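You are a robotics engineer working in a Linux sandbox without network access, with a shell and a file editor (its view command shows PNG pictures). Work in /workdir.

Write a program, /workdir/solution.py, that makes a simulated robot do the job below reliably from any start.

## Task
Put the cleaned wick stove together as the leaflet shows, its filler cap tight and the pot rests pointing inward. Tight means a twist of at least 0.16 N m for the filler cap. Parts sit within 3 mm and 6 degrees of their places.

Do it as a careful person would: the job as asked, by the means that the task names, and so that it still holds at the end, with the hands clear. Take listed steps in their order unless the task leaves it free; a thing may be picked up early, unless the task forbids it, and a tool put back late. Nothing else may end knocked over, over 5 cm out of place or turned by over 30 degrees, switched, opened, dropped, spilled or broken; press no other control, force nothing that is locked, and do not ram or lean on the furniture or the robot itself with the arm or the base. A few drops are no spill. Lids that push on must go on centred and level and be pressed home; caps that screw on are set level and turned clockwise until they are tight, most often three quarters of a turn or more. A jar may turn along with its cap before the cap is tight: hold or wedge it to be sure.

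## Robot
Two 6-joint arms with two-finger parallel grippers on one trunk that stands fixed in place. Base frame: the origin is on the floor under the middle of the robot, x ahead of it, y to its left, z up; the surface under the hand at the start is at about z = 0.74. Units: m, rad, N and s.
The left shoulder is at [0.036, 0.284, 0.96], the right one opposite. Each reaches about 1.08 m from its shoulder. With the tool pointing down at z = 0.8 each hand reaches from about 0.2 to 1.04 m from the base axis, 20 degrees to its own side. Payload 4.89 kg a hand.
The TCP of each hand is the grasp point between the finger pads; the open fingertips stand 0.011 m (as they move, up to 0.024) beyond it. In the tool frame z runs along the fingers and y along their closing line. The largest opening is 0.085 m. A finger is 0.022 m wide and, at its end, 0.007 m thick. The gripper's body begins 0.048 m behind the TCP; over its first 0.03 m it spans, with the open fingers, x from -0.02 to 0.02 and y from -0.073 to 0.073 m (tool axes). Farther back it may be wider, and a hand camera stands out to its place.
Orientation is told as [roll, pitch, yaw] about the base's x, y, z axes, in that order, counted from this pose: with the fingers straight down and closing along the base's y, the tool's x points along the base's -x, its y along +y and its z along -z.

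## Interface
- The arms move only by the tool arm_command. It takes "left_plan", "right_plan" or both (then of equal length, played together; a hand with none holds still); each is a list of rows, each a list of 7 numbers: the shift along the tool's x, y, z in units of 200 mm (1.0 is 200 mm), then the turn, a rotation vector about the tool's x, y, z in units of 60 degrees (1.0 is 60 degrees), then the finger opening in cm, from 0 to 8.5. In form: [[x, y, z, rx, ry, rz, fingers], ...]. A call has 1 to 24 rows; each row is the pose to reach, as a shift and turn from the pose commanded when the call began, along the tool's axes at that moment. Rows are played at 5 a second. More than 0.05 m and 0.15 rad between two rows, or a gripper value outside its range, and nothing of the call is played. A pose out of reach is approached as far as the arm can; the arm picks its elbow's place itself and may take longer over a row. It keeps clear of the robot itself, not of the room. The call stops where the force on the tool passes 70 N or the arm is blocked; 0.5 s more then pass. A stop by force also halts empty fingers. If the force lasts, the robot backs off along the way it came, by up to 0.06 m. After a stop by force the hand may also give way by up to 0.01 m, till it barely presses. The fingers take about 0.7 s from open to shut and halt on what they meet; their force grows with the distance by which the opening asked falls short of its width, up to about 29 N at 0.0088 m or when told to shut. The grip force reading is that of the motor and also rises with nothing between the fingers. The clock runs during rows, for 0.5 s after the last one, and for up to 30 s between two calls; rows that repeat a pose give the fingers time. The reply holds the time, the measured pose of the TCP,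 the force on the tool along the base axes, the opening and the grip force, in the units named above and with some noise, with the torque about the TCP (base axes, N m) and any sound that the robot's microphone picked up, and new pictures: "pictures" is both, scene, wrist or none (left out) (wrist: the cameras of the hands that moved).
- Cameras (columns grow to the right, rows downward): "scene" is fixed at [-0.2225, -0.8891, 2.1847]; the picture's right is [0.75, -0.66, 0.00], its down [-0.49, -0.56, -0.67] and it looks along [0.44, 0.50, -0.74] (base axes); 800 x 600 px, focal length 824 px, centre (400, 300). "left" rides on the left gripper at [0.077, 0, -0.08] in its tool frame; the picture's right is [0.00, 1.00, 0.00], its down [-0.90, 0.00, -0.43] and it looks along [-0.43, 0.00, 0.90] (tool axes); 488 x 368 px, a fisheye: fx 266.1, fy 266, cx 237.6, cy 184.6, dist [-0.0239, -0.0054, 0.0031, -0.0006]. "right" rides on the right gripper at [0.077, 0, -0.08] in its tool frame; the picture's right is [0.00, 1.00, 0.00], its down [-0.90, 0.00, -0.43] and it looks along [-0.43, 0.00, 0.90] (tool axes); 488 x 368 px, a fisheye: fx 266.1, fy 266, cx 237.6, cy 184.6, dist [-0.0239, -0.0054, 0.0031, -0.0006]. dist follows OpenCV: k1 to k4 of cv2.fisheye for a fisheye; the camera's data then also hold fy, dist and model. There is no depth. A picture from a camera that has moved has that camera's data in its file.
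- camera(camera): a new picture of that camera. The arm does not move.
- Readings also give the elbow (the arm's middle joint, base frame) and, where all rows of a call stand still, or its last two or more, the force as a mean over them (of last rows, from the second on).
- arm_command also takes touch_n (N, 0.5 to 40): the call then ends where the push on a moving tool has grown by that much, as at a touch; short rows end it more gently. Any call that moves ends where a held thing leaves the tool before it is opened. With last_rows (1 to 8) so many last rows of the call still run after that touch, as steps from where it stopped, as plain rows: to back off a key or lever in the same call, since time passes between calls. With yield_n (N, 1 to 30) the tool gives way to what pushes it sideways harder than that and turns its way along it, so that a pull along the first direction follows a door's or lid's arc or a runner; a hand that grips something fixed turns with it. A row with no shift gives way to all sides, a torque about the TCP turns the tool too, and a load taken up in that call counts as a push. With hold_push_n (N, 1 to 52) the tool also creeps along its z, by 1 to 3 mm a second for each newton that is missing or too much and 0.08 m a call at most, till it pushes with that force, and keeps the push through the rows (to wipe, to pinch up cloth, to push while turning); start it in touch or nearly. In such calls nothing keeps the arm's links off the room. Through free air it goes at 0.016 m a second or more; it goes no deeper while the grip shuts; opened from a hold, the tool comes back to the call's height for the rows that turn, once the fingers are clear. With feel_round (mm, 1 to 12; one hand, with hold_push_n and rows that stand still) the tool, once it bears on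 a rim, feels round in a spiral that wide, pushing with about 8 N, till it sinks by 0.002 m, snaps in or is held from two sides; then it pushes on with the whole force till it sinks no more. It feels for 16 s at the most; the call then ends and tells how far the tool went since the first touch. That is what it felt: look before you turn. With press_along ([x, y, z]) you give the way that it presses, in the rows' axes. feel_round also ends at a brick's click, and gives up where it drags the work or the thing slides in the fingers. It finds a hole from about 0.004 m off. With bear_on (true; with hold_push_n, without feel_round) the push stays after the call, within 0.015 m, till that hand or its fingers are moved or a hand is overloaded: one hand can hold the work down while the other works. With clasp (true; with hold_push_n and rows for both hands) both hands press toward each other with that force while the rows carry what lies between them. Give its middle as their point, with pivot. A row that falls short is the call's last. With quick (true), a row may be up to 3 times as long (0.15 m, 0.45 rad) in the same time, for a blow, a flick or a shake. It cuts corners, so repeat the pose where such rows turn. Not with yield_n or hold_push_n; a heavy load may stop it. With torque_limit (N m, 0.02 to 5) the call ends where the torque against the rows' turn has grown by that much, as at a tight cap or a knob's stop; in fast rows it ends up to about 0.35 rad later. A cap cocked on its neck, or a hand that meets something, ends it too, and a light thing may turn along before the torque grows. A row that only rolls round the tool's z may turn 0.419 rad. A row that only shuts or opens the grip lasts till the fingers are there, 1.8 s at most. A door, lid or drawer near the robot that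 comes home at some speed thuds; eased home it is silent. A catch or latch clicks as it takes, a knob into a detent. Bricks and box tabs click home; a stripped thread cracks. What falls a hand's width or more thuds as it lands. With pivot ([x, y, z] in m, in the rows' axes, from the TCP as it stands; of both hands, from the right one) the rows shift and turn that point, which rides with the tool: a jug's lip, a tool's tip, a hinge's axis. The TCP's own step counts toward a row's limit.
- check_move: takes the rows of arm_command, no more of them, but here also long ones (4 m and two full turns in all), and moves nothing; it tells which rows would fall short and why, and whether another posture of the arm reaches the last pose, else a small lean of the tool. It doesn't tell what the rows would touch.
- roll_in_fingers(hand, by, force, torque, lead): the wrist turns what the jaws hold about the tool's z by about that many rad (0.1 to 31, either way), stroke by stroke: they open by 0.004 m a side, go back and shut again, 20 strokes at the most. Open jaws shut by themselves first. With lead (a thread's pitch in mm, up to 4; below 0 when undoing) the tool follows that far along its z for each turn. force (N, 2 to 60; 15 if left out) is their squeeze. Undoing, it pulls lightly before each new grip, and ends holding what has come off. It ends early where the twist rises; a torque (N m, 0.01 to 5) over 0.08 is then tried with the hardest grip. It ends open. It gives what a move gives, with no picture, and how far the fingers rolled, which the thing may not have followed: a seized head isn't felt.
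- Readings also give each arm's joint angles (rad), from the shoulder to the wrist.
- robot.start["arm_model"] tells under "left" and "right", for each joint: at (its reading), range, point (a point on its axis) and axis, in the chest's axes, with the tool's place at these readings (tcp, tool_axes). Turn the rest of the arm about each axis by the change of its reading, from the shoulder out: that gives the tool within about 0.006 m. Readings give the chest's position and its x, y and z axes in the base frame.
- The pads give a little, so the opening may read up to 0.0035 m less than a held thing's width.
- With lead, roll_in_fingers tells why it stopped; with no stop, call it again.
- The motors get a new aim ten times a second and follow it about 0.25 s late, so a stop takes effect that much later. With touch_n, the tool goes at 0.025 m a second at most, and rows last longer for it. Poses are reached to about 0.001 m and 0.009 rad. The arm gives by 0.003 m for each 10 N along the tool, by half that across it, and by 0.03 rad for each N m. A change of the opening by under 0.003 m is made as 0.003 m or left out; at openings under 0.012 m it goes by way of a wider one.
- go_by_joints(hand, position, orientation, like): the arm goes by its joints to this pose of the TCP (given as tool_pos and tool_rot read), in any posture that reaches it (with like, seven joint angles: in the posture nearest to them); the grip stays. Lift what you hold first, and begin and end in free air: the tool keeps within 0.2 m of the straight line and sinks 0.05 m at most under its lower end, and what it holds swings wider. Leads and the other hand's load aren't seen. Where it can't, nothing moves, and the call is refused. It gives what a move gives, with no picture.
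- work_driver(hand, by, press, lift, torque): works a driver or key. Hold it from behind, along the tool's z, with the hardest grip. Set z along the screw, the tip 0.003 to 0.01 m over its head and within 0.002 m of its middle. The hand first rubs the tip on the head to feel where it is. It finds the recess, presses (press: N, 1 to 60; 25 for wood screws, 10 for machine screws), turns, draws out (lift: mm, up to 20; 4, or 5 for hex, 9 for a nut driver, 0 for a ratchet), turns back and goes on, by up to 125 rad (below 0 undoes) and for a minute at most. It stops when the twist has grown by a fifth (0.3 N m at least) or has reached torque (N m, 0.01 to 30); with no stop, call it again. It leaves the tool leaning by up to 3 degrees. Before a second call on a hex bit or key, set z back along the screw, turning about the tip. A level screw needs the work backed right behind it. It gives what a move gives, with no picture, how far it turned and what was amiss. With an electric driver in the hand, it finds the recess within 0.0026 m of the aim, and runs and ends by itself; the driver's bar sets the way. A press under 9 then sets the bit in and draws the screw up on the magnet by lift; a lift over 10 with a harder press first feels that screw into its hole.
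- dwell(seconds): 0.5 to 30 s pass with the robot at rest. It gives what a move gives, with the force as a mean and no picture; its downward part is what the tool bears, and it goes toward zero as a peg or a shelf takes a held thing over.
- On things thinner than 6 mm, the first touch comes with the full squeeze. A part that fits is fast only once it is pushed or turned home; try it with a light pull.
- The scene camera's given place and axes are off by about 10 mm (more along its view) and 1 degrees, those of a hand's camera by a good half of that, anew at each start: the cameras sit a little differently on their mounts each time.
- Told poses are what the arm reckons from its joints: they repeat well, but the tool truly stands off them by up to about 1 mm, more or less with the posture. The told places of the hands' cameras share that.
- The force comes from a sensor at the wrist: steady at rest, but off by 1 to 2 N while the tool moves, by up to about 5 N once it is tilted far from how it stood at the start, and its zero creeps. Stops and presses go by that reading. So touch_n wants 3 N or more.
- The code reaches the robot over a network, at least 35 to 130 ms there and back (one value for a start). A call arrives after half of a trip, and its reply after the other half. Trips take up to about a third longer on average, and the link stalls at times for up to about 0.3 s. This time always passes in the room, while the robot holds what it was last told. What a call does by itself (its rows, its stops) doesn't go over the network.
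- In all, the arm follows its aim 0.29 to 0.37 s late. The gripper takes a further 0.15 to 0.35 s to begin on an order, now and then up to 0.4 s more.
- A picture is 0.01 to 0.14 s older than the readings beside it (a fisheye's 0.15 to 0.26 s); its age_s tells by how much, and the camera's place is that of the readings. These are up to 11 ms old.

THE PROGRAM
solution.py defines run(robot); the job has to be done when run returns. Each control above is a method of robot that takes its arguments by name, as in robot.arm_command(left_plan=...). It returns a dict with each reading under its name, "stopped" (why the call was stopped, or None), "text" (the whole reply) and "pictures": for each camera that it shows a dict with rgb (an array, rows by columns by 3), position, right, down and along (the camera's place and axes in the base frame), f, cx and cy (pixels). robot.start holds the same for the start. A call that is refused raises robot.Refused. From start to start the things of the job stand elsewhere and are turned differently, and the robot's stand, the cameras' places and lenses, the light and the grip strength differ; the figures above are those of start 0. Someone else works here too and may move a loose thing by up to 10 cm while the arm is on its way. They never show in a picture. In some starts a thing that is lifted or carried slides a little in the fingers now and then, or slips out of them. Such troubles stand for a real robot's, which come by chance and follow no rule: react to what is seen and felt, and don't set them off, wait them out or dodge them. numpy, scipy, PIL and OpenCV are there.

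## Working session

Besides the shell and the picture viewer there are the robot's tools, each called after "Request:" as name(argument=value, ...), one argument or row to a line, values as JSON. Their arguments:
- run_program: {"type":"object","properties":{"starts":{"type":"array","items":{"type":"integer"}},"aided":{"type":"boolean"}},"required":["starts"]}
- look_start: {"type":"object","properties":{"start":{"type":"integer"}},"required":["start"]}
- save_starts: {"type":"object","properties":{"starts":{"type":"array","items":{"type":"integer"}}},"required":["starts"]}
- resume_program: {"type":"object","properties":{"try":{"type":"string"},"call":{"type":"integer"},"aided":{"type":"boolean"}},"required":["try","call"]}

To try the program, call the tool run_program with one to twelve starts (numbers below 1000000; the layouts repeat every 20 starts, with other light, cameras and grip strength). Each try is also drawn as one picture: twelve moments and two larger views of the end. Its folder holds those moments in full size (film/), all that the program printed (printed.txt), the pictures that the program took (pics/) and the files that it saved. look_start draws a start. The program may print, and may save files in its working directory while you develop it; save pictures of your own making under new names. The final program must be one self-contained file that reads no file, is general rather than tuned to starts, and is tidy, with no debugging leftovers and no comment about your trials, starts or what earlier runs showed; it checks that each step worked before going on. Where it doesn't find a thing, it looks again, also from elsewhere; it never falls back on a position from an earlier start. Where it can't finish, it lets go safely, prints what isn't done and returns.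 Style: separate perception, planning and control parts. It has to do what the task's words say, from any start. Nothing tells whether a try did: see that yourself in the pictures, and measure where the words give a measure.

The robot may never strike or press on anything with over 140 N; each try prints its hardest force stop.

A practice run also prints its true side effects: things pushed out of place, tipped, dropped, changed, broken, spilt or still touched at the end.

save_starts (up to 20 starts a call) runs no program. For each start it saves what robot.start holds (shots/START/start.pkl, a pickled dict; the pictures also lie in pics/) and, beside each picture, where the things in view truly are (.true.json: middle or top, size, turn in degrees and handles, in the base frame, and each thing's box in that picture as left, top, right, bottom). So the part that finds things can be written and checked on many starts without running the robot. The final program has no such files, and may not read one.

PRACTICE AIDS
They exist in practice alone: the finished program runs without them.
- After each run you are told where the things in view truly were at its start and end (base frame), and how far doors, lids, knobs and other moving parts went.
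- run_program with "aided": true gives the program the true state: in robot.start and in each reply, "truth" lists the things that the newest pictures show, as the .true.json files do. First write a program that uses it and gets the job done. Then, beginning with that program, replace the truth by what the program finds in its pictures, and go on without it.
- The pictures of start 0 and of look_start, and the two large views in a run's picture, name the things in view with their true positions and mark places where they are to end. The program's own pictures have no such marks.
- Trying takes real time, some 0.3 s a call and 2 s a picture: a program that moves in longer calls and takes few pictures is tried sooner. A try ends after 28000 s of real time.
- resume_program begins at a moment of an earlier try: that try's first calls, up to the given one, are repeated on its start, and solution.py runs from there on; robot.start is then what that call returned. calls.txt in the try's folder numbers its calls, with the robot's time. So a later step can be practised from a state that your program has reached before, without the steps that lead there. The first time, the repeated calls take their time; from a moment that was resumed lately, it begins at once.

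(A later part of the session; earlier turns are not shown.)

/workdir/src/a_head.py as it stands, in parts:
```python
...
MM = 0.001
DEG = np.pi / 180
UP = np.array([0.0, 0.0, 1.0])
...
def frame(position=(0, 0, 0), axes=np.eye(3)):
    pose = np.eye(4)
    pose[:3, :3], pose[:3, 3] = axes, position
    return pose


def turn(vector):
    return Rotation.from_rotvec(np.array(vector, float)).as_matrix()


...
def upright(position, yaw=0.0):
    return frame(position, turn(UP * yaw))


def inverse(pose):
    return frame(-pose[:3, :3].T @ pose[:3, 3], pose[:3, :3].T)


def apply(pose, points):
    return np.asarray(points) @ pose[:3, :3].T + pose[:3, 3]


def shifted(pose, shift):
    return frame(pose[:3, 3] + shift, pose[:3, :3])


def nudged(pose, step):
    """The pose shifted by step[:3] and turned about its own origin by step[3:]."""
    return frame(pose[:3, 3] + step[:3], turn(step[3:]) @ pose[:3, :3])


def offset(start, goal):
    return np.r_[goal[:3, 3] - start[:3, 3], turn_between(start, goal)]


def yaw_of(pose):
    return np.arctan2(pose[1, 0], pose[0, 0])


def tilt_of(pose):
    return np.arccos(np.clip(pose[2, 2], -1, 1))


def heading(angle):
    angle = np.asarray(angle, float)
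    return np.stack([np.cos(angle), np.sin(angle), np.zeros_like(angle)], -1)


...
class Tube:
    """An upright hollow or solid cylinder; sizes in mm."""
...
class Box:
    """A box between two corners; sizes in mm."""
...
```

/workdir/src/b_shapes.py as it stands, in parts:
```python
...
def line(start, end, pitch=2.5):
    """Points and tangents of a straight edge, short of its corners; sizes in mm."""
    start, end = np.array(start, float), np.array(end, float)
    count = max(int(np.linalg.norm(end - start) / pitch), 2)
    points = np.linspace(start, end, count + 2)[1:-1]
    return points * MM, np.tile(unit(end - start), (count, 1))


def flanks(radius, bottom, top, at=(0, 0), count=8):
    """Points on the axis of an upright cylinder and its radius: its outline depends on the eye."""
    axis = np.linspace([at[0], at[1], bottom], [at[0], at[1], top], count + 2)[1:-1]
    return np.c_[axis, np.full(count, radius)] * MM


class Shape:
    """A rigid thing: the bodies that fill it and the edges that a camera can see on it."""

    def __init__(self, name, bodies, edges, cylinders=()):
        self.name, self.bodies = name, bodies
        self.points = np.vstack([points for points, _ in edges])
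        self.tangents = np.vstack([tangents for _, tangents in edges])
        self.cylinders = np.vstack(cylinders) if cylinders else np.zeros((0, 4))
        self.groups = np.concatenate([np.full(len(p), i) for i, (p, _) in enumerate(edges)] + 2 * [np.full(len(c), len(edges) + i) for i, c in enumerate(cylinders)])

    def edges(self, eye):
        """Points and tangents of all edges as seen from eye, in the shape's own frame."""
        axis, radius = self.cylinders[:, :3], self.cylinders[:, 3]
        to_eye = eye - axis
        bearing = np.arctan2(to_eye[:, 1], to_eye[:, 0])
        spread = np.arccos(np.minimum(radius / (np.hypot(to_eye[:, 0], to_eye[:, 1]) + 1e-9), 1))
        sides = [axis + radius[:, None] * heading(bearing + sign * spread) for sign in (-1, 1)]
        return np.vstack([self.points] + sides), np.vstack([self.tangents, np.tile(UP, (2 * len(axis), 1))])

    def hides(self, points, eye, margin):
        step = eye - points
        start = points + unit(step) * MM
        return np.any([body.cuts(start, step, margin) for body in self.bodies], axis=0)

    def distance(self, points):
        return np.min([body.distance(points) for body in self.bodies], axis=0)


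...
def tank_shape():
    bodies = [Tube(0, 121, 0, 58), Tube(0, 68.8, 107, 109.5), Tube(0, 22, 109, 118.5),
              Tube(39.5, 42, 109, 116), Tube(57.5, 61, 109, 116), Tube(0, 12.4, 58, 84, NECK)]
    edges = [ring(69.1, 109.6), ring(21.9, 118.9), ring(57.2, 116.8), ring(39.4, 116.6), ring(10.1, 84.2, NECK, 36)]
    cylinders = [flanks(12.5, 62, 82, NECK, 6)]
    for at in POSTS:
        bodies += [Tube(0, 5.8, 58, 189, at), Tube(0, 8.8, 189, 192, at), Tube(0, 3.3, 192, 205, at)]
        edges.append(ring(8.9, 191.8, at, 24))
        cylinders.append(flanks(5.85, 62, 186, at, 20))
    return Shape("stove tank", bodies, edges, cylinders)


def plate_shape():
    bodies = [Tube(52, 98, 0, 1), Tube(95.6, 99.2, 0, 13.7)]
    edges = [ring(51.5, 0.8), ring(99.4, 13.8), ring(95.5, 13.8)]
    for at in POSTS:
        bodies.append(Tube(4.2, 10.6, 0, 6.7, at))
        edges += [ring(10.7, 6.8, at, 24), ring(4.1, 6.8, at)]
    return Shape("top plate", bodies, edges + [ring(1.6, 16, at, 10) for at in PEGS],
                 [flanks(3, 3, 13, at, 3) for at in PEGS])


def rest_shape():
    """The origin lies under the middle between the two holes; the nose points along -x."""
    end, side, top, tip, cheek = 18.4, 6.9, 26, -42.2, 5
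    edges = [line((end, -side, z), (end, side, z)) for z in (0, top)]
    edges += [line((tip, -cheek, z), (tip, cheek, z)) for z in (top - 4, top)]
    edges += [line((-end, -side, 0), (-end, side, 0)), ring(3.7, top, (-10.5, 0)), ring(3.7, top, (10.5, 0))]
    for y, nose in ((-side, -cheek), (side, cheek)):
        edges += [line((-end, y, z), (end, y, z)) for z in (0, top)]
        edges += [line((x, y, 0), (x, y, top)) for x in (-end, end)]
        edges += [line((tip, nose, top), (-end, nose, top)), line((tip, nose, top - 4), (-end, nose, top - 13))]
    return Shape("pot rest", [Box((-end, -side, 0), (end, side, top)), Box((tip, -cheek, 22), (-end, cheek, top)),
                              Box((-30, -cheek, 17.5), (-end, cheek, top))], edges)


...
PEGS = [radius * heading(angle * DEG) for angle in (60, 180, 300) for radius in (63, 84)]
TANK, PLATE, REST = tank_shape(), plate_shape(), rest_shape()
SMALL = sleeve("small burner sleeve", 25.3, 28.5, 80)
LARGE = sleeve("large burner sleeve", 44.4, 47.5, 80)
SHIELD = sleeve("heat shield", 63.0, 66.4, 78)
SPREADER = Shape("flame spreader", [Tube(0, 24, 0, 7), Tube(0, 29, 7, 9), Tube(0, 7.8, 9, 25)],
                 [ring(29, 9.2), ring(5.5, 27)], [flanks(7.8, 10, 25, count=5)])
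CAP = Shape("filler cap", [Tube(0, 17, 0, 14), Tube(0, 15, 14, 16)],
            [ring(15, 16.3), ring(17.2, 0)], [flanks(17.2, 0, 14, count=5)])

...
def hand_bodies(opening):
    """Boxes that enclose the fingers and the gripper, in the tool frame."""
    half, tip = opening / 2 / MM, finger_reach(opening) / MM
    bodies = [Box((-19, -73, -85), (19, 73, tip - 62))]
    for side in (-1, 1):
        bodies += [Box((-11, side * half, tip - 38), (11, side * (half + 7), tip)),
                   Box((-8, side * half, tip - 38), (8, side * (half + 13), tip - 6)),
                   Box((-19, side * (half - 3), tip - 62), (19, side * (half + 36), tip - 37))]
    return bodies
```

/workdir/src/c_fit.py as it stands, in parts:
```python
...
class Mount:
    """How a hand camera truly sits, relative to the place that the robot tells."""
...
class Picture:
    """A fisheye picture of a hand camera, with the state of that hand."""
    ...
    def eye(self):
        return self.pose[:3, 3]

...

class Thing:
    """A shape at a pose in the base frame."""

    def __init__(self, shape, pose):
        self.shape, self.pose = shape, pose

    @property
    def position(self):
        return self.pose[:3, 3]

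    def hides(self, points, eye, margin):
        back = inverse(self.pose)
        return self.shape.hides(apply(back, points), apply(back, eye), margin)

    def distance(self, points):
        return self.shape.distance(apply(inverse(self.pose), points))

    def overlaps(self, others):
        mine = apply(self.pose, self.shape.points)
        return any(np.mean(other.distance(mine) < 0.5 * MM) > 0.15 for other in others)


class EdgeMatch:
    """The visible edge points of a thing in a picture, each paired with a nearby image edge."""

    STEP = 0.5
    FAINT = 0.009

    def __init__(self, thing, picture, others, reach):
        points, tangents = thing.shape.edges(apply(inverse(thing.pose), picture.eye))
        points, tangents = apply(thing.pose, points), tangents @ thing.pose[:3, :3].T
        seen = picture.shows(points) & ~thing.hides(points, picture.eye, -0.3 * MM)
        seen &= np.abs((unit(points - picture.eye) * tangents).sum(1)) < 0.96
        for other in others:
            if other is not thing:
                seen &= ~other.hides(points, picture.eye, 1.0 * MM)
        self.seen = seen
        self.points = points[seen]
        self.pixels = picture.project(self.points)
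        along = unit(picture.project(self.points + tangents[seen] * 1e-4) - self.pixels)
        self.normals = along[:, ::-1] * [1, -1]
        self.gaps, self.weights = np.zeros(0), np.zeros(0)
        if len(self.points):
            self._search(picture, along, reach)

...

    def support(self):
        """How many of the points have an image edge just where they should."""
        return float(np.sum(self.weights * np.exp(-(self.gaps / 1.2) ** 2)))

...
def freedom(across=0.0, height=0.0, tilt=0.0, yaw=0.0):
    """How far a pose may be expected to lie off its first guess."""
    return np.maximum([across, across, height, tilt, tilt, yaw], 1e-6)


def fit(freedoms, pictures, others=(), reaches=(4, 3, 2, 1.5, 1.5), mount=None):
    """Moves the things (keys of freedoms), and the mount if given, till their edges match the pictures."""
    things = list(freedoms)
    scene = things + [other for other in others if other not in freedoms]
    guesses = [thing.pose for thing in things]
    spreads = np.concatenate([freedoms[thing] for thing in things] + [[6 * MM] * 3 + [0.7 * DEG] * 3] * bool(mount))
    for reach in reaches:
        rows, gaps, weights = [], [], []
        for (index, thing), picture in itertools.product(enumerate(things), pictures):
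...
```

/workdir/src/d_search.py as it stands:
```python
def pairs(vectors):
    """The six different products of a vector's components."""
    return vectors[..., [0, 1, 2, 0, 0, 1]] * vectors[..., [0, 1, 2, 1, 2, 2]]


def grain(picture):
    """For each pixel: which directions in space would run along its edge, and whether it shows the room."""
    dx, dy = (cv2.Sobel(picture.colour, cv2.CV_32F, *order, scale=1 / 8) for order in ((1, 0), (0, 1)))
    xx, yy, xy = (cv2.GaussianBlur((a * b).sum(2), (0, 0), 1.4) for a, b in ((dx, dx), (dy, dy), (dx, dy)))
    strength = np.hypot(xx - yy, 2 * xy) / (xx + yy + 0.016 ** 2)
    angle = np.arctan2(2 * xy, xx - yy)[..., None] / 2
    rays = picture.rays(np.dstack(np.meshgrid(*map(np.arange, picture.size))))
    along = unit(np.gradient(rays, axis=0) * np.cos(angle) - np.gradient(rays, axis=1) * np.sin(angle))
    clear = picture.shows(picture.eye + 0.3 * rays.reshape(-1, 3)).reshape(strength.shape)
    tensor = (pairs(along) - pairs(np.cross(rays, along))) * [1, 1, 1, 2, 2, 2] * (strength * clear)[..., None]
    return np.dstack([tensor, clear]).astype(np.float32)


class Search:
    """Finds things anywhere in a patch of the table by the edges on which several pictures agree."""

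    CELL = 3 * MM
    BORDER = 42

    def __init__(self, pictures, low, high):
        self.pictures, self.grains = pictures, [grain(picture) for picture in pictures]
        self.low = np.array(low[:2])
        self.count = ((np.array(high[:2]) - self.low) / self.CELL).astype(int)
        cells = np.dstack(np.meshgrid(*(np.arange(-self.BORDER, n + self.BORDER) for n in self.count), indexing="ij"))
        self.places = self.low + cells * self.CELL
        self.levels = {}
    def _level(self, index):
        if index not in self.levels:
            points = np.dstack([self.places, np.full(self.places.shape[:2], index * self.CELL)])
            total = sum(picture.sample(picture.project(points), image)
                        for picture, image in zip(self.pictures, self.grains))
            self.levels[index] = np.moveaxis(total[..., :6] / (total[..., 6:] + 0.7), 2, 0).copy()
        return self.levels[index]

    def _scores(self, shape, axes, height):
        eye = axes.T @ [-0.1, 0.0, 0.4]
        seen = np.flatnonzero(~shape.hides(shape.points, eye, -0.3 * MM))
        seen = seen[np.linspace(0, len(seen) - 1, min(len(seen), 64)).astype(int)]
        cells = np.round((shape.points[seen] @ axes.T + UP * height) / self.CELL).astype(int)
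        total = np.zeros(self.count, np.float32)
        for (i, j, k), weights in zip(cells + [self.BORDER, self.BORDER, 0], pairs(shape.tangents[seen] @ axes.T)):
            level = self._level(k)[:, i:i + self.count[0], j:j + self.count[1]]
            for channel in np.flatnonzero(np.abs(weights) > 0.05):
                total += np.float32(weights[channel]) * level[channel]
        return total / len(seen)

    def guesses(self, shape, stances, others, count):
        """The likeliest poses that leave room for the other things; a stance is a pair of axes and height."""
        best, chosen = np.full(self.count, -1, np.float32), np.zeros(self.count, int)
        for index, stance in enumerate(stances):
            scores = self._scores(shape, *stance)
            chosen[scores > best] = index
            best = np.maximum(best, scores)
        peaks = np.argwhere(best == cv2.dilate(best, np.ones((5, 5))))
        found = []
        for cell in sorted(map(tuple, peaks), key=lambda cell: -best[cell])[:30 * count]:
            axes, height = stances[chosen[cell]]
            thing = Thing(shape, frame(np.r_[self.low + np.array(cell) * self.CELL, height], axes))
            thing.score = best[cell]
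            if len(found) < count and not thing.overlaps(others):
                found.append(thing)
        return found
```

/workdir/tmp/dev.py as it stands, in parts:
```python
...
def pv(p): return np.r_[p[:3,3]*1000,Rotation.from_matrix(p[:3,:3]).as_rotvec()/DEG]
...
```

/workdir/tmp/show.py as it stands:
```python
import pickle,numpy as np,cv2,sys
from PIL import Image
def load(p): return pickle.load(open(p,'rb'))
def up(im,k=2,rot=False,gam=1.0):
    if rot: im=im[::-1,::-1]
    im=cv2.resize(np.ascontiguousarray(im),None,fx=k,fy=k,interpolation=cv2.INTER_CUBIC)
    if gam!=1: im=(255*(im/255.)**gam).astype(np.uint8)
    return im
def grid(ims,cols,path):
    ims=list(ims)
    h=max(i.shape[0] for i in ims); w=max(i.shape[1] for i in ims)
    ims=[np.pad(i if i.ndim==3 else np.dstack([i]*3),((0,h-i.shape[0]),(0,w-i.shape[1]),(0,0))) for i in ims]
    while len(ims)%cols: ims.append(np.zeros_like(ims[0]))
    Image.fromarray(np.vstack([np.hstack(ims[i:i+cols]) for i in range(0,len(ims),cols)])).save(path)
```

View /workdir/tmp/a.png

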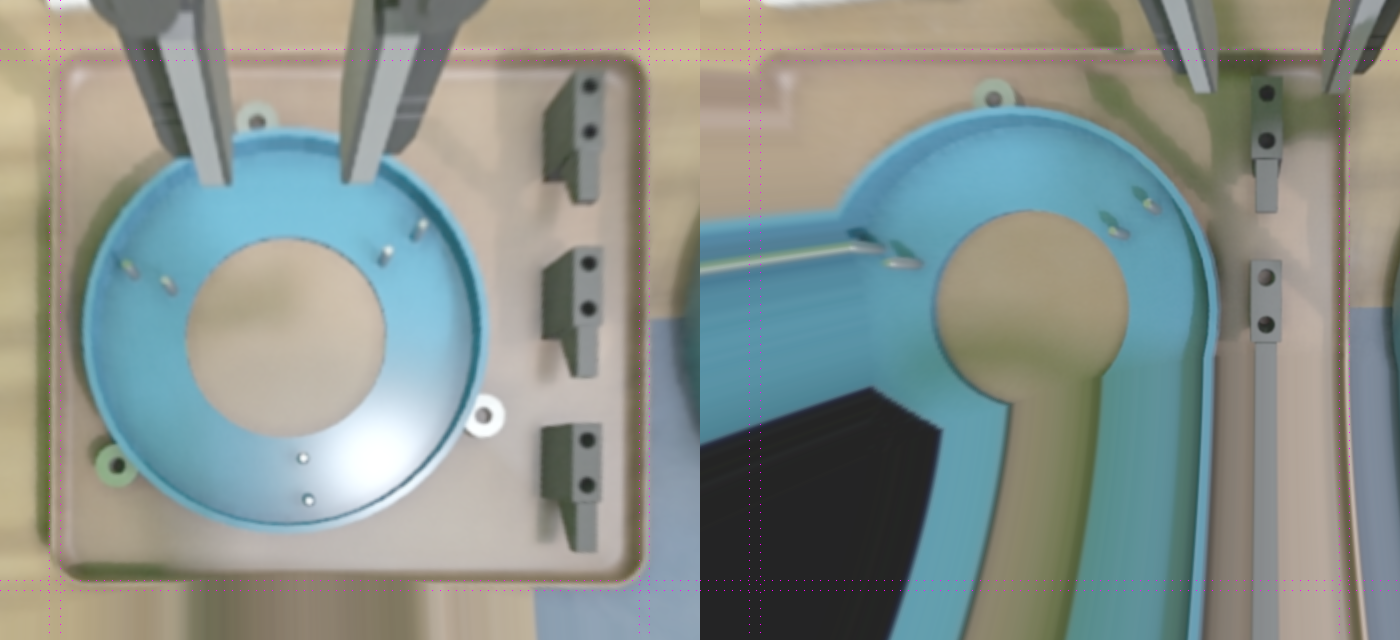

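```bash
cd /workdir; python3 - <<'EOF'
s=open('src/b_shapes.py').read()
s=s.replace('''    """A rigid thing: the bodies that fill it and the edges that a camera can see on it."""

    def __init__(self, name, bodies, edges, cylinders=()):
        self.name, self.bodies = name, bodies
''','''    """A rigid thing: the bodies that fill it and the edges that a camera can see on it.

    The origin lies at its foot. It looks the same after a turn by period; a round one has none.
    """

    def __init__(self, name, bodies, edges, cylinders=(), period=0.0):
        self.name, self.bodies, self.period = name, bodies, period
''')
import re
s=re.sub(r"        self.groups = .*\n","        self.radius = np.hypot(*self.points[:, :2].T).max()\n",s)
s=s.replace('Shape("stove tank", bodies, edges, cylinders)','Shape("stove tank", bodies, edges, cylinders, 360 * DEG)')
s=s.replace("[flanks(3, 3, 13, at, 3) for at in PEGS])","[flanks(3, 3, 13, at, 3) for at in PEGS], 120 * DEG)")
s=s.replace("bodies = [Tube(52, 98, 0, 1), Tube(95.6, 99.2, 0, 13.7)]","bodies = [Tube(52, 98, 0, 1), Tube(95.6, 99.2, 0, 13.7)] + [Tube(0, 2.9, 1, 14, at) for at in PEGS]")
s=s.replace('''    return Shape("pot rest", [Box((-end, -side, 0), (end, side, top)), Box((tip, -cheek, 22), (-end, cheek, top)),
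                              Box((-30, -cheek, 17.5), (-end, cheek, top))], edges)
''','''    bodies = [Box((-end, -side, 0), (end, side, top)), Box((tip, -cheek, 22), (-end, cheek, top)),
              Box((-30, -cheek, 17.5), (-end, cheek, top))]
    return Shape("pot rest", bodies, edges, period=360 * DEG)


def tray_shape():
    """Only the rim, which may stand in a finger's way."""
    x, y, top = 135, 150, 14
    bodies, edges = [], []
    for side in (-1, 1):
        bodies += [Box((side * x, -y, 0), (side * (x - 7), y, top)), Box((-x, side * y, 0), (x, side * (y - 7), top))]
        edges += [line((side * x, 15 - y, top), (side * x, y - 15, top), 6),
                  line((15 - x, side * y, top), (x - 15, side * y, top), 6)]
    return Shape("tray", bodies, edges, period=180 * DEG)
''')
s=s.replace("TANK, PLATE, REST = tank_shape(), plate_shape(), rest_shape()","TANK, PLATE, REST, TRAY = tank_shape(), plate_shape(), rest_shape(), tray_shape()")
s=s.replace("bodies = [Box((-19, -73, -85), (19, 73, tip - 62))]","bodies = [Box((-19, -73, -85), (19, 73, tip - 62))]")
open('src/b_shapes.py','w').write(s)

s=open('src/c_fit.py').read()
a=s.index('class Thing:'); b=s.index('class EdgeMatch:')
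s=s[:a]+'''class Thing:
    """A shape at a pose in the base frame; it may ride on a carrier, which is another thing or an arm."""

    def __init__(self, shape, pose):
        self.shape, self.carrier, self.local = shape, None, pose

    @property
    def pose(self):
        return self.carrier.pose @ self.local if self.carrier else self.local

    @pose.setter
    def pose(self, pose):
        self.local = inverse(self.carrier.pose) @ pose if self.carrier else pose

    @property
    def position(self):
        return self.pose[:3, 3]

    @property
    def outline(self):
        return apply(self.pose, self.shape.points)

    def ride(self, carrier):
        pose, self.carrier = self.pose, carrier
        self.pose = pose

    def lineage(self):
        """The thing itself and the things beneath that carry it."""
        return [self] + (self.carrier.lineage() if isinstance(self.carrier, Thing) else [])

    def hides(self, points, eye, margin):
        back = inverse(self.pose)
        return self.shape.hides(apply(back, points), apply(back, eye), margin)

    def distance(self, points):
        return self.shape.distance(apply(inverse(self.pose), points))

    def overlaps(self, others):
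        points = self.outline
        points = points[points[:, 2] >= min(points[:, 2].min() + 3 * MM, points[:, 2].max() - MM)]
        return any(np.mean(other.distance(points) < 0.5 * MM) > 0.15 for other in others if other is not self)


'''+s[b:]
s=s.replace('''        for other in others:
            if other is not thing:
                seen &= ~other.hides(points, picture.eye, 1.0 * MM)
        self.seen = seen
''','''        for other in others:
            if other is not thing and seen.any() and may_hide(other, thing, picture.eye):
                seen &= ~other.hides(points, picture.eye, 1.0 * MM)
''')
s=s.replace('''class EdgeMatch:''','''def may_hide(front, back, eye):
    """A quick test, seen from above, of whether a thing lies anywhere near the sight line to another."""
    sight, aside = (back.position - eye)[:2], (front.position - eye)[:2]
    nearest = sight * np.clip(aside @ sight / (sight @ sight + 1e-9), 0, 1)
    slack = 0.02 + 0.1 * (np.sin(tilt_of(front.pose)) + np.sin(tilt_of(back.pose)))
    return np.linalg.norm(aside - nearest) < front.shape.radius + back.shape.radius + slack


class EdgeMatch:''')
s=s.replace('''    def support(self):
        """How many of the points have an image edge just where they should."""
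        return float(np.sum(self.weights * np.exp(-(self.gaps / 1.2) ** 2)))''','''    def support(self, slack):
        """How many of the points have an image edge just where they should."""
        return float(np.sum(self.weights * np.exp(-(self.gaps / slack) ** 2)))''')
a=s.index('def fit(')
s=s[:a]+'''def riders(thing, scene, apart=()):
    """The thing and all that moves with it, save the things that are set apart and their riders."""
    return [thing] + [other for other in scene if other is not thing
                      and next((link for link in other.lineage() if link is thing or link in apart), None) is thing]


def fit(freedoms, pictures, scene=(), reaches=(4, 3, 2, 1.5, 1.5), mount=None):
    """Moves the things (keys of freedoms), and the mount if given, till their edges match the pictures."""
    things = sorted(freedoms, key=lambda thing: len(thing.lineage()))
    scene = things + [other for other in scene if other not in freedoms]
    guesses = [thing.pose for thing in things]
    spreads = np.concatenate([freedoms[thing] for thing in things] + [[6 * MM] * 3 + [0.7 * DEG] * 3] * bool(mount))
    for reach in reaches:
        rows, gaps, weights = [], [], []
        for index, thing in enumerate(things):
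            for member, picture in itertools.product(riders(thing, scene, things), pictures):
                match = EdgeMatch(member, picture, scene, reach)
                slopes = match.slopes(picture)
                row = np.zeros((len(slopes), len(spreads)))
                row[:, 6 * index:6 * index + 6] = np.c_[slopes, np.cross(match.points - thing.position, slopes)]
                if mount:
                    row[:, -6:] = -np.c_[slopes @ picture.told[:3, :3],
                                         np.cross(match.points - picture.eye, slopes) @ picture.told[:3, :3]]
                rows.append(row)
                gaps.append(match.gaps)
                weights.append(match.weights)
        rows, gaps, weights = np.vstack(rows) * spreads, np.concatenate(gaps), np.concatenate(weights)
        poses = [thing.pose for thing in things]
        drift = [offset(guess, pose) for guess, pose in zip(guesses, poses)]
        drift = np.concatenate(drift + ([offset(np.eye(4), mount.pose)] if mount else [])) / spreads
        step = np.zeros(len(spreads))
        for scale in (reach, reach / 2, reach / 3, reach / 3):
            trust = 0.3 * weights / (1 + ((gaps - rows @ step) / scale) ** 2)
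            step = np.linalg.solve(rows.T @ (rows * trust[:, None]) + np.eye(len(step)), rows.T @ (trust * gaps) - drift)
        step *= spreads
        for index, thing in enumerate(things):
            thing.pose = nudged(poses[index], step[6 * index:6 * index + 6])
        if mount:
            mount.pose = nudged(mount.pose, step[-6:])


def evidence(thing, pictures, scene=(), slack=1.2):
    """How many edge points of a thing and its riders are in view, and how many the pictures confirm."""
    matches = [EdgeMatch(member, picture, scene, 1.25 * slack) for member in riders(thing, scene) for picture in pictures]
    return sum(len(match.gaps) for match in matches), sum(match.support(slack) for match in matches)


def agreement(thing, pictures, scene=(), slack=1.2):
    in_view, confirmed = evidence(thing, pictures, scene, slack)
    return confirmed / (in_view + 10)


def spin(thing, pictures, scene):
    """Turns a nearly round thing about its axis to where its few marks match best."""
    start, ratings = thing.pose, []
    poses = [start @ upright((0, 0, 0), angle) for angle in np.arange(0, thing.shape.period, 3 * DEG)]
    for thing.pose in poses:
        ratings.append(agreement(thing, pictures, scene, slack=3.0))
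    thing.pose = poses[int(np.argmax(ratings))]


'''
open('src/c_fit.py','w').write(s)

s=open('src/d_search.py').read()
s=s.replace("BORDER = 42","BORDER = 70")
s=s.replace("            thing.score = best[cell]\n","")
s+='''    def find(self, shape, stances, others):
        """The best matching thing of that shape and its agreement with the pictures."""
        level = all(axes[2, 2] > 0.999 for axes, _ in stances)
        loose = freedom(5 * MM, 3 * MM, 0 if level else 6 * DEG, 6 * DEG if shape.period or not level else 0)
        things = self.guesses(shape, stances, others, int(np.clip(1.2 / shape.radius, 4, 30)))
        for keep, reaches in ((3, (4, 2)), (1, (3, 2, 1.5))):
            for thing in things:
                fit({thing: loose}, self.pictures, others, reaches)
            things = [thing for thing in things if not thing.overlaps(others)]
            things = sorted(things, key=lambda thing: -agreement(thing, self.pictures, others))[:keep]
        if not things:
            return None, 0.0
        if shape in (TANK, PLATE):
            spin(things[0], self.pictures, others)
            fit({things[0]: loose}, self.pictures, others)
        return things[0], agreement(things[0], self.pictures, others)


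def standing(shape, heights):
    """The stances of a shape on its foot; the nearly round ones are searched at a single yaw."""
    yaws = np.arange(0, shape.period, 0.007 / shape.radius) if shape in (REST, TRAY) else [0.0]
    return [(turn(UP * yaw), height) for yaw in yaws for height in heights]


def calibrate(mount, pictures, sightings):
    """Finds a camera's mount and the tank from where the tank seems to stand in each of several pictures."""
    rows = np.vstack([np.c_[np.eye(3), -picture.told[:3, :3]] for picture in pictures])
    seeming = np.concatenate([sighting.position for sighting in sightings])
    solution = np.linalg.solve(rows.T @ rows + np.diag([0, 0, 0, 1, 1, 1]) * 0.02, rows.T @ seeming)
    yaw = np.angle(sum(np.exp(1j * yaw_of(sighting.pose)) for sighting in sightings))
    tank, mount.pose = Thing(TANK, upright(solution[:3], yaw)), shifted(mount.pose, solution[3:])
    fit({tank: freedom(10 * MM, 10 * MM, 0, 3 * DEG)}, pictures, (), (6, 5, 4, 3, 2, 1.5, 1.5, 1.5), mount)
    return tank


'''
open('src/d_search.py','w').write(s)
EOF
cat > tmp/t_search.py <<'EOF'
exec(open('/workdir/tmp/dev.py').read())
import time
def pics(run,start):
    L=load(f'/workdir/runs/{run:03d}_start{start}/log.pkl'); M={'left':Mount(),'right':Mount()}; out=[]
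    for e in L:
        p=Picture(e['data'],M[e['side']],e['tool'],e['opening']); p.e=e; p.rgb=e['data']['rgb']; out.append(p)
    return out,M
def truthof(P,name):
    out=[]
    for p in P:
        for t in p.e['truth']:
            if name in t['name'] and not any(np.linalg.norm(np.array(t['centre'])-o['centre'])<0.003 for o in out): out.append(t)
    return out
if __name__=='__main__':
  for s in map(int,sys.argv[1:]):
    P,M=pics(14,s); t0=time.time()
    tank,r=Search([P[12]],(0.35,-0.2),(0.9,0.35)).find(TANK,standing(TANK,[0.73,0.74,0.75]),[])
    T=truthof(P[10:],'stove tank')[0]
    print('start',s,'first %.2f'%r,pv(tank.pose)[[0,1,2,5]],'truth',T['centre'][:2],T['yaw']+90,'%.1fs'%(time.time()-t0))
    for side,C in (('right',P[14:20]),('left',P[4:10])):
        t0=time.time()
        F=[Search([c],tank.position-0.13,tank.position+0.13).find(TANK,standing(TANK,[0.73,0.74,0.75]),[]) for c in C]
        tank=calibrate(M[side],C,[f[0] for f in F]); print('  ',side,np.array([f[1] for f in F]),pv(tank.pose)[[0,1,2,5]],np.array([agreement(tank,[c]) for c in C]),'%.1fs'%(time.time()-t0))
    known=[tank]; t0=time.time(); z=tank.position[2]; out=''
    S=Search(P[:4]+P[10:14],(0.25,-0.55),(0.9,0.7))
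    for sh in [PLATE,SHIELD,LARGE,SMALL,TRAY,TRAY,SPREADER,CAP,REST,REST,REST]:
        g,r=S.find(sh,standing(sh,[z] if sh is TRAY else [z+0.002]),known); T=truthof(P,sh.name)
        c=apply(g.pose,[-0.012*(sh is REST),0,0])
        out+=' %s %.2f/%.0f'%(sh.name[:5],r,min(np.linalg.norm(c[:2]-t['centre'][:2]) for t in T)*1000); known.append(g)
    print('  ',out,'%.1fs'%(time.time()-t0))
EOF
(python3 tmp/t_search.py 0 1 2 3 4 > tmp/o1.txt 2>&1 &  python3 tmp/t_search.py 5 6 7 8 9 > tmp/o2.txt 2>&1; wait); cat tmp/o1.txt tmp/o2.txt
```

```text
start 0 first 0.72 [616.44 -10.23 735.88   0.45] truth [0.611, -0.013] 0.0 1.1s
   right [0.82 0.8  0.8  0.79 0.82 0.81] [612.39 -13.78 740.75   0.17] [0.84 0.8  0.82 0.8  0.82 0.82] 6.0s
   left [0.77 0.7  0.74 0.69 0.74 0.72] [611.26 -13.68 740.79   0.08] [0.77 0.69 0.74 0.7  0.73 0.73] 5.9s
    top p 0.66/10 heat  0.67/2 large 0.78/2 small 0.73/2 tray 0.81/4 tray 0.79/2 flame 0.74/1 fille 0.75/2 pot r 0.69/1 pot r 0.67/1 pot r 0.65/1 21.4s
start 1 first 0.69 [609.01 164.82 746.29   0.93] truth [0.61, 0.168] 1.0 1.1s
   right [0.77 0.64 0.73 0.5  0.74 0.74] [609.18 167.58 741.16   0.94] [0.76 0.45 0.73 0.68 0.74 0.74] 6.1s
   left [0.7  0.66 0.71 0.63 0.7  0.68] [610.07 167.79 741.03   0.98] [0.69 0.65 0.71 0.62 0.71 0.68] 6.1s
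    top p 0.56/10 heat  0.60/1 large 0.61/1 small 0.66/0 tray 0.68/3 tray 0.68/1 flame 0.63/0 fille 0.70/1 pot r 0.53/1 pot r 0.51/1 pot r 0.51/1 20.6s
start 2 first 0.77 [647.95  90.3  747.11  -4.58] truth [0.654, 0.086] -5.0 1.0s
   right [0.44 0.75 0.83 0.45 0.82 0.81] [653.7   85.52 741.05 -11.3 ] [0.56 0.55 0.64 0.52 0.58 0.55] 5.9s
   left [0.46 0.79 0.79 0.54 0.82 0.81] [654.42  86.24 741.01 -11.8 ] [0.56 0.63 0.62 0.53 0.66 0.57] 5.5s
    top p 0.60/9 heat  0.66/0 large 0.72/1 small 0.71/1 tray 0.74/1 tray 0.70/1 flame 0.67/1 fille 0.71/0 pot r 0.60/1 pot r 0.41/244 pot r 0.40/242 19.0s
start 3 first 0.68 [614.95  86.12 745.88   2.04] truth [0.612, 0.088] 2.0 0.9s
   right [0.72 0.67 0.72 0.68 0.71 0.72] [612.01  87.32 739.85   2.01] [0.72 0.65 0.71 0.66 0.71 0.71] 5.3s
   left [0.83 0.85 0.82 0.76 0.85 0.8 ] [613.29  87.51 740.85   1.85] [0.82 0.86 0.81 0.77 0.85 0.82] 5.6s
    top p 0.63/9 heat  0.59/0 large 0.60/1 small 0.62/1 tray 0.72/2 tray 0.64/1 flame 0.65/1 fille 0.68/0 pot r 0.60/1 pot r 0.59/1 pot r 0.58/1 20.9s
start 4 first 0.74 [589.07  36.05 738.36   3.29] truth [0.592, 0.033] 3.0 0.9s
   right [0.79 0.79 0.76 0.54 0.74 0.79] [592.7   33.07 740.2    3.16] [0.79 0.78 0.78 0.75 0.74 0.8 ] 5.8s
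   left [0.76 0.73 0.72 0.42 0.75 0.74] [591.88  32.59 740.87   3.5 ] [0.77 0.73 0.74 0.72 0.77 0.75] 5.8s
    top p 0.59/11 heat  0.61/1 large 0.65/1 small 0.65/1 tray 0.69/3 tray 0.61/2 flame 0.64/1 fille 0.66/0 pot r 0.58/1 pot r 0.57/0 pot r 0.56/0 21.6s
start 5 first 0.68 [673.42  39.04 734.3    1.64] truth [0.672, 0.035] 2.0 1.1s
   right [0.72 0.68 0.71 0.7  0.71 0.73] [671.67  33.92 740.75   1.82] [0.72 0.61 0.71 0.66 0.69 0.73] 5.9s
   left [0.81 0.81 0.79 0.76 0.83 0.8 ] [671.73  34.83 741.52   1.69] [0.81 0.82 0.79 0.78 0.85 0.81] 5.8s
    top p 0.65/10 heat  0.62/1 large 0.63/1 small 0.67/1 tray 0.73/2 tray 0.71/2 flame 0.64/1 fille 0.68/2 pot r 0.63/0 pot r 0.62/0 pot r 0.31/632 21.3s
start 6 first 0.52 [587.53  83.38 750.97   2.89] truth [0.593, 0.09] 4.0 1.0s
   right [0.85 0.85 0.83 0.81 0.82 0.4 ] [592.2   90.03 740.66   4.16] [0.85 0.82 0.83 0.81 0.82 0.83] 6.0s
   left [0.86 0.79 0.81 0.79 0.84 0.81] [592.69  89.93 740.45   3.75] [0.72 0.78 0.81 0.77 0.83 0.82] 6.1s
    top p 0.68/10 heat  0.68/0 large 0.74/1 small 0.74/1 tray 0.73/2 tray 0.68/2 flame 0.73/1 fille 0.75/0 pot r 0.67/1 pot r 0.66/1 pot r 0.66/2 21.0s
start 7 first 0.74 [615.99  65.87 752.41  -0.25] truth [0.619, 0.068] 0.0 1.0s
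   right [0.76 0.82 0.76 0.74 0.75 0.75] [618.47  67.98 739.82   0.14] [0.79 0.81 0.77 0.74 0.76 0.78] 5.7s
   left [0.81 0.8  0.82 0.55 0.82 0.79] [618.47  68.37 740.06   0.22] [0.81 0.79 0.82 0.77 0.81 0.8 ] 5.5s
    top p 0.67/12 heat  0.67/0 large 0.65/1 small 0.73/0 tray 0.72/1 tray 0.72/2 flame 0.77/1 fille 0.70/1 pot r 0.67/1 pot r 0.67/1 pot r 0.66/1 20.7s
start 8 first 0.48 [603.39 116.99 754.12   1.63] truth [0.606, 0.134] 5.0 1.0s
   right [0.76 0.77 0.77 0.42 0.81 0.8 ] [605.73 132.83 743.59  11.37] [0.57 0.58 0.62 0.34 0.64 0.53] 5.6s
   left [0.71 0.73 0.71 0.63 0.75 0.68] [606.53 133.43 740.99   5.13] [0.71 0.75 0.71 0.68 0.77 0.72] 5.9s
    top p 0.59/11 heat  0.57/1 large 0.62/1 small 0.63/1 tray 0.70/1 tray 0.61/2 flame 0.55/2 fille 0.66/1 pot r 0.60/2 pot r 0.57/1 pot r 0.38/244 20.5s
start 9 first 0.78 [631.06  89.58 727.41   1.9 ] truth [0.624, 0.088] 2.0 0.9s
   right [0.81 0.78 0.77 0.78 0.81 0.82] [624.25  87.26 741.95   2.2 ] [0.82 0.74 0.77 0.75 0.82 0.79] 5.7s
   left [0.77 0.75 0.79 0.73 0.79 0.76] [623.9   87.55 740.76   2.  ] [0.77 0.75 0.79 0.73 0.79 0.75] 5.8s
    top p 0.64/11 heat  0.64/1 large 0.69/1 small 0.69/1 tray 0.73/2 tray 0.72/2 flame 0.66/1 fille 0.71/1 pot r 0.64/2 pot r 0.63/2 pot r 0.63/2 20.8s
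```

```bash
cd /workdir; python3 - <<'EOF'
s=open('src/d_search.py').read()
s=s.replace('''    """For each pixel: which directions in space would run along its edge, and whether it shows the room."""''','''    """For each pixel: which directions in space would run along its edge, how much its colour
    stands out from the ground around, and whether it shows the room at all."""''')
s=s.replace('''    return np.dstack([tensor, clear]).astype(np.float32)''','''    ground = cv2.medianBlur((picture.colour * 250).astype(np.uint8), 45) / 250
    spot = np.minimum(np.linalg.norm(picture.colour - ground, axis=2) / 0.2, 1)
    return np.dstack([tensor, spot * clear, clear]).astype(np.float32)''')
s=s.replace("total[..., :6] / (total[..., 6:] + 0.7)","total[..., :-1] / (total[..., -1:] + 0.7)")
a=s.index("    def _scores("); b=s.index("    def guesses(")
s=s[:a]+'''    def _mean(self, points, weights):
        """The weighted channels at the points, as their mean for each place to which they may be shifted."""
        total = np.zeros(self.count, np.float32)
        for (i, j, k), row in zip(np.round(points / self.CELL).astype(int) + [self.BORDER, self.BORDER, 0], weights):
            level = self._level(k)[:, i:i + self.count[0], j:j + self.count[1]]
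            for channel in np.flatnonzero(np.abs(row) > 0.05):
                total += np.float32(row[channel]) * level[channel]
        return total / len(points)

    def _scores(self, shape, axes, height):
        pose = frame(UP * height, axes)
        seen = np.flatnonzero(~shape.hides(shape.points, axes.T @ [-0.1, 0.0, 0.4], -0.3 * MM))
        seen = seen[np.linspace(0, len(seen) - 1, min(len(seen), 64)).astype(int)]
        scores = self._mean(apply(pose, shape.points[seen]), pairs(shape.tangents[seen] @ axes.T))
        if len(shape.core):
            scores *= 0.2 + self._mean(apply(pose, shape.core), [np.eye(7)[6]] * len(shape.core))
        return scores

'''+s[b:]
s=s.replace('''        for keep, reaches in ((3, (4, 2)), (1, (3, 2, 1.5))):
            for thing in things:
                fit({thing: loose}, self.pictures, others, reaches)
            things = [thing for thing in things if not thing.overlaps(others)]
            things = sorted(things, key=lambda thing: -agreement(thing, self.pictures, others))[:keep]
        if not things:
            return None, 0.0
        if shape in (TANK, PLATE):
            spin(things[0], self.pictures, others)
            fit({things[0]: loose}, self.pictures, others)
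        return things[0], agreement(things[0], self.pictures, others)
''','''        rated = []
        for keep, reaches in ((3, (4, 2)), (1, (4, 3, 2, 1.5, 1.5))):
            for thing in things:
                if keep == 1 and shape in (TANK, PLATE):
                    spin(thing, self.pictures, others)
                fit({thing: loose}, self.pictures, others, reaches)
            rated = [(thing, agreement(thing, self.pictures, others)) for thing in things if not thing.overlaps(others)]
            rated = sorted(rated, key=lambda pair: -pair[1])[:keep]
            things = [thing for thing, rating in rated if rating > 0.6 * rated[0][1]]
        return rated[0] if rated else (None, 0.0)
''')
s=s.replace("int(np.clip(1.2 / shape.radius, 4, 30))","16 if len(shape.core) else 5")
a=s.index("def calibrate(")
s=s[:a]+'''def calibrate(mount, pictures, sightings):
    """Finds a camera's mount and the tank from where the tank seems to stand in each of several pictures."""
    clearest, best = max(sightings, key=lambda sighting: sighting[1])
    trusted = [(picture, tank) for picture, (tank, rating) in zip(pictures, sightings) if rating > 0.75 * best]
    rows = np.vstack([np.c_[np.eye(3), -picture.told[:3, :3]] for picture, _ in trusted])
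    seeming = np.concatenate([tank.position for _, tank in trusted])
    solution = np.linalg.solve(rows.T @ rows + np.diag([0, 0, 0, 1, 1, 1]) * 0.02, rows.T @ seeming)
    tank, mount.pose = Thing(TANK, upright(solution[:3], yaw_of(clearest.pose))), shifted(mount.pose, solution[3:])
    fit({tank: freedom(10 * MM, 10 * MM, 0, 3 * DEG)}, pictures, (), (8, 6, 5, 4, 3, 2, 1.5, 1.5, 1.5), mount)
    return tank


'''
open('src/d_search.py','w').write(s)
s=open('src/b_shapes.py').read()
s=s.replace('''It looks the same after a turn by period; a round one has none.
''','''It looks the same after a turn by period; a round one has none.
    The core of a small thing is a few points well inside it, in mm.
''')
s=s.replace("period=0.0):\n        self.name, self.bodies, self.period = name, bodies, period","period=0.0, core=()):\n        self.name, self.bodies, self.period, self.core = name, bodies, period, np.array(core) * MM")
s=s.replace("edges, period=360 * DEG)","edges, period=360 * DEG, core=[(x, 0, 21) for x in range(-32, 17, 8)])")
s=s.replace("[flanks(7.8, 10, 25, count=5)])","[flanks(7.8, 10, 25, count=5)],\n                 core=20 * heading(np.arange(6)) + 6 * UP)")
s=s.replace("[flanks(17.2, 0, 14, count=5)])","[flanks(17.2, 0, 14, count=5)],\n            core=10 * heading(np.arange(6)) + 9 * UP)")
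open('src/b_shapes.py','w').write(s)
EOF
sed -i 's/calibrate(M\[side\],C,\[f\[0\] for f in F\])/calibrate(M[side],C,F)/' tmp/t_search.py
(python3 tmp/t_search.py 1 2 4 > tmp/o1.txt 2>&1 &  python3 tmp/t_search.py 5 6 8 > tmp/o2.txt 2>&1; wait); cat tmp/o1.txt tmp/o2.txt
```

```text
start 1 first 0.69 [608.99 164.77 746.37   0.92] truth [0.61, 0.168] 1.0 1.0s
   right [0.77 0.64 0.73 0.69 0.74 0.74] [609.18 167.58 741.17   0.95] [0.76 0.45 0.73 0.68 0.74 0.74] 6.2s
   left [0.7  0.66 0.71 0.63 0.7  0.68] [610.07 167.79 741.03   0.98] [0.69 0.65 0.71 0.62 0.71 0.68] 5.4s
    top p 0.56/10 heat  0.60/1 large 0.61/1 small 0.66/0 tray 0.71/2 tray 0.68/3 flame 0.63/0 fille 0.70/1 pot r 0.53/1 pot r 0.51/1 pot r 0.51/1 14.1s
start 2 first 0.77 [647.89  90.21 747.29  -4.58] truth [0.654, 0.086] -5.0 0.9s
   right [0.44 0.75 0.83 0.79 0.82 0.81] [653.72  85.54 740.89  -4.81] [0.84 0.74 0.83 0.8  0.83 0.81] 6.0s
   left [0.46 0.79 0.79 0.54 0.82 0.81] [654.41  86.24 740.97  -5.3 ] [0.84 0.83 0.81 0.8  0.84 0.86] 7.7s
    top p 0.63/9 heat  0.68/0 large 0.74/1 small 0.73/1 tray 0.74/1 tray 0.68/2 flame 0.70/1 fille 0.76/1 pot r 0.65/1 pot r 0.65/1 pot r 0.64/1 13.3s
start 4 first 0.74 [589.05  36.01 738.48   3.29] truth [0.592, 0.033] 3.0 0.8s
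   right [0.79 0.79 0.76 0.54 0.74 0.79] [592.7   33.07 740.2    3.16] [0.79 0.78 0.78 0.75 0.74 0.8 ] 5.0s
   left [0.75 0.73 0.72 0.67 0.75 0.74] [591.88  32.59 740.89   3.52] [0.77 0.73 0.74 0.72 0.77 0.75] 5.4s
    top p 0.59/11 heat  0.61/1 large 0.65/1 small 0.65/1 tray 0.69/3 tray 0.61/2 flame 0.64/1 fille 0.66/0 pot r 0.58/1 pot r 0.57/0 pot r 0.56/0 14.1s
start 5 first 0.68 [673.42  39.04 734.28   1.64] truth [0.672, 0.035] 2.0 0.9s
   right [0.72 0.68 0.72 0.7  0.71 0.73] [671.67  33.92 740.76   1.82] [0.72 0.61 0.71 0.66 0.69 0.73] 5.4s
   left [0.81 0.81 0.79 0.76 0.83 0.8 ] [671.74  34.83 741.52   1.69] [0.81 0.82 0.79 0.78 0.85 0.81] 4.9s
    top p 0.65/10 heat  0.62/1 large 0.63/1 small 0.67/1 tray 0.73/2 tray 0.71/2 flame 0.64/1 fille 0.68/2 pot r 0.63/0 pot r 0.62/0 pot r 0.58/0 13.4s
start 6 first 0.51 [587.81  83.53 751.06   3.05] truth [0.593, 0.09] 4.0 1.4s
   right [0.85 0.85 0.83 0.81 0.82 0.83] [592.2   90.03 740.65   4.17] [0.85 0.82 0.83 0.81 0.82 0.83] 6.2s
   left [0.86 0.79 0.81 0.79 0.84 0.82] [592.69  89.93 740.45   3.75] [0.72 0.78 0.81 0.77 0.83 0.82] 5.5s
    top p 0.68/10 heat  0.68/0 large 0.74/1 small 0.74/1 tray 0.75/1 tray 0.68/2 flame 0.73/1 fille 0.75/0 pot r 0.66/1 pot r 0.66/1 pot r 0.65/2 13.9s
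start 8 first 0.48 [603.47 117.36 753.48   1.68] truth [0.606, 0.134] 5.0 1.8s
   right [0.76 0.77 0.77 0.75 0.81 0.8 ] [605.59 132.83 740.83   5.07] [0.78 0.73 0.74 0.77 0.83 0.79] 6.0s
   left [0.72 0.73 0.71 0.63 0.75 0.68] [606.53 133.43 740.99   5.13] [0.71 0.75 0.71 0.68 0.77 0.72] 5.5s
    top p 0.61/11 heat  0.62/1 large 0.64/1 small 0.67/1 tray 0.73/2 tray 0.72/2 flame 0.62/2 fille 0.71/1 pot r 0.60/1 pot r 0.60/1 pot r 0.58/1 13.4s
```

```bash
cd /workdir; sed -n '1,12p;22,50p' runs/008_start3/printed.txt | cut -c1-215 | sed 's/stopped in row.*hand)/STOP/'
```

```text
turn 0.61    t=47.8 [510.9   83.6  839.9   -0.14  -0.26 -34.84] w 0.034 35.6 F [ 1.9  -1.53  3.01] T [-0.19  0.17  0.03] 
 open        t=50.3 [511.    83.6  839.9   -0.22  -0.11 -34.84] w 0.0407 0.1 F [ 0.53  0.88 -0.21] T [-0.1   0.08  0.02] 
 back        t=52.1 [510.5   84.6  840.2    0.17   0.05  34.89] w 0.0407 0.2 F [ 0.7  0.4 -0.2] T [-0.06  0.11 -0.02] 
 shut        t=53.9 [510.7   83.9  840.4    0.06   0.02  34.78] w 0.0336 36.0 F [ 1.24 -1.67  0.02] T [-0.01  0.   -0.01] 
turn 1.82    t=57.6 [510.6   83.7  840.2    0.13  -0.16 -34.72] w 0.0336 35.5 F [ 0.58 -4.33  3.05] T [-0.03  0.02  0.02] 
 open        t=59.6 [510.6   83.6  840.2    0.13  -0.16 -34.72] w 0.0416 0.1 F [ 0.63  0.56 -0.26] T [-0.13  0.05 -0.01] 
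 back        t=61.5 [510.9   84.9  840.5    0.42   0.01  34.49] w 0.0416 0.1 F [ 0.6  0.4 -0.6] T [-0.09  0.1  -0.01] 
 shut        t=63.3 [511.4   84.2  840.8    0.26  -0.04  34.84] w 0.0336 35.6 F [ 1.64 -1.39  0.08] T [-0.1   0.   -0.05] 
turn 3.04    t=67.4 [511.5   83.5  840.6    0.08  -0.33 -35.01] w 0.0336 36.1 F [ 0.22 -4.17  2.3 ] T [-0.04  0.07  0.02] 
 open        t=69.4 [511.5   83.4  840.6    0.08  -0.33 -35.01] w 0.0416 0.0 F [ 0.44  0.51 -0.51] T [-0.07  0.03 -0.01] 
 back        t=71.2 [510.8   85.7  839.6    0.02  -0.06  34.89] w 0.0416 0.0 F [ 0.   0.7 -0.6] T [-0.12  0.   -0.02] 
 shut        t=72.9 [511.6   84.8  839.6   -0.13  -0.16  34.78] w 0.034 35.3 F [ 1.55 -0.94 -0.42] T [-0.18 -0.18 -0.02] 
turn 15.20   t=162.0 [510.5   84.9  837.9    0.     0.   -34.49] w 0.0336 36.3 F [-3.06  1.38  3.3 ] T [-0.07  0.    0.01] 
turn 16.41   t=171.6 [510.5   84.7  835.7   -0.11   0.03 -34.72] w 0.034 36.1 F [-2.59  1.04  2.58] T [-0.05  0.03  0.01] 
turn 17.64   t=180.6 [510.    84.8  836.9    0.22  -0.25 -35.01] w 0.0336 35.6 F [-0.92  4.35  2.28] T [-0.08  0.06  0.02] 
turn 18.54   t=189.0 [510.3   84.6  835.     0.15  -0.14 -16.79] w 0.0336 35.9 F [0.4 0.9 0. ] T [-0.06  0.05 -0.16] STOP: the torque grew by the amount asked; the commanded pose is now the
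  18.57      t=190.4 [510.2   84.6  835.     0.27  -0.16 -18.39] w 0.0336 36.2 F [ 0.4   0.13 -0.28] T [ 0.   -0.01  0.14] 
  18.61      t=191.9 [510.2   84.6  835.     0.43  -0.2  -20.8 ] w 0.0336 35.5 F [ 0.23 -0.61 -0.42] T [0.09 0.01 0.16] 
  18.66      t=193.3 [510.2   84.6  835.     0.5   -0.16 -23.32] w 0.0336 35.5 F [ 0.53 -0.28 -0.56] T [0.05 0.02 0.15] 
  18.69      t=194.8 [510.2   84.7  835.     0.39  -0.09 -25.27] w 0.0336 35.6 F [-0.38  0.07 -0.56] T [ 0.12 -0.08  0.18] 
  18.73      t=196.2 [510.2   84.6  835.     0.48  -0.24 -27.62] w 0.0336 36.0 F [ 0.12  0.11 -0.48] T [-0.04 -0.03  0.24] 
  18.77      t=197.6 [510.1   84.6  835.     0.53  -0.26 -29.91] w 0.0336 35.5 F [ 0.68  0.26 -0.28] T [-0.04  0.09  0.22] 
  18.81      t=199.1 [510.    84.8  835.1    0.39  -0.11 -31.97] w 0.0336 36.0 F [ 0.07  0.94 -0.29] T [-0.08  0.01  0.3 ] 
  18.85      t=200.5 [510.    84.8  835.1    0.39  -0.12 -34.21] w 0.0336 36.1 F [0.25 0.59 0.1 ] T [-0.06 -0.02  0.27] 
  18.89      t=201.9 [510.    84.9  835.1    0.39  -0.13 -36.61] w 0.0336 36.3 F [0.7  0.32 0.09] T [-0.08  0.08  0.28] 
  18.93      t=203.4 [510.1   84.8  835.1    0.28  -0.1  -38.79] w 0.0336 36.0 F [-1.68  2.16 -0.24] T [-0.15  0.05  0.23] 
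turn 18.94   t=209.9 [510.4   84.8  836.5    0.11   0.03  34.38] w 0.034 35.5 F [-0.4 -0.1 -0.6] T [-0.04  0.04 -0.29] STOP: the torque grew by the amount asked; the commanded pose is now th
  18.96      t=211.3 [510.3   84.8  836.4    0.18  -0.19  32.95] w 0.034 35.9 F [ 0.51 -0.04 -0.21] T [0.06 0.14 0.3 ] 
  18.99      t=212.8 [510.4   84.7  836.4    0.3   -0.22  31.11] w 0.034 36.0 F [ 0.34 -0.18  0.08] T [0.06 0.02 0.36] 
  19.04      t=214.2 [510.3   84.8  836.4    0.3   -0.22  28.71] w 0.034 36.3 F [ 0.51 -0.17  0.13] T [0.01 0.04 0.36] 
  19.08      t=215.7 [510.3   84.8  836.4    0.18  -0.25  26.41] w 0.034 36.1 F [ 0.47  0.55 -0.5 ] T [-0.1   0.04  0.32] 
  19.12      t=217.1 [510.3   84.8  836.4    0.2   -0.37  23.78] w 0.0336 35.3 F [ 0.23  0.36 -0.24] T [-0.05 -0.02  0.26] 
  19.16      t=218.5 [510.3   84.8  836.4    0.19  -0.37  21.72] w 0.0336 35.0 F [-0.16  0.54 -0.18] T [-0.1  -0.07  0.24] 
  19.20      t=220.0 [510.3   84.8  836.4    0.18  -0.38  19.31] w 0.0336 34.7 F [ 0.61 -0.03 -0.39] T [0.02 0.06 0.14] 
  19.24      t=221.4 [510.3   84.8  836.4    0.17  -0.38  17.13] w 0.0336 33.7 F [ 0.42  0.19 -0.04] T [-0.05  0.03  0.27] 
  19.28      t=222.8 [510.4   84.8  836.4    0.21  -0.26  14.78] w 0.0332 33.7 F [ 0.57 -0.12  0.02] T [ 0.02 -0.01  0.34] 
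  19.31      t=224.3 [510.4   84.9  836.4    0.15  -0.27  13.01] w 0.0332 34.2 F [ 0.86 -0.09 -0.47] T [-0.01  0.04  0.54] 
turn 19.32   t=229.8 [510.9   85.2  836.6    0.11   0.03  34.49] w 0.034 35.6 F [ 1.3  2.3 -0.2] T [-0.11  0.04 -0.31] STOP: the torque grew by the amount asked; the commanded pose is now th
  19.34      t=231.2 [510.9   85.2  836.6    0.06   0.02  33.58] w 0.034 35.5 F [0.98 0.28 0.13] T [-0.08  0.07  0.45] 
  19.38      t=232.7 [510.9   85.2  836.5    0.13  -0.02  31.4 ] w 0.034 36.4 F [ 0.44 -0.28 -0.33] T [0.01 0.01 0.37] 
  19.42      t=234.1 [510.9   85.2  836.5    0.01  -0.06  29.11] w 0.034 35.8 F [ 0.44 -0.17 -0.36] T [-0.02  0.03  0.37] 
```

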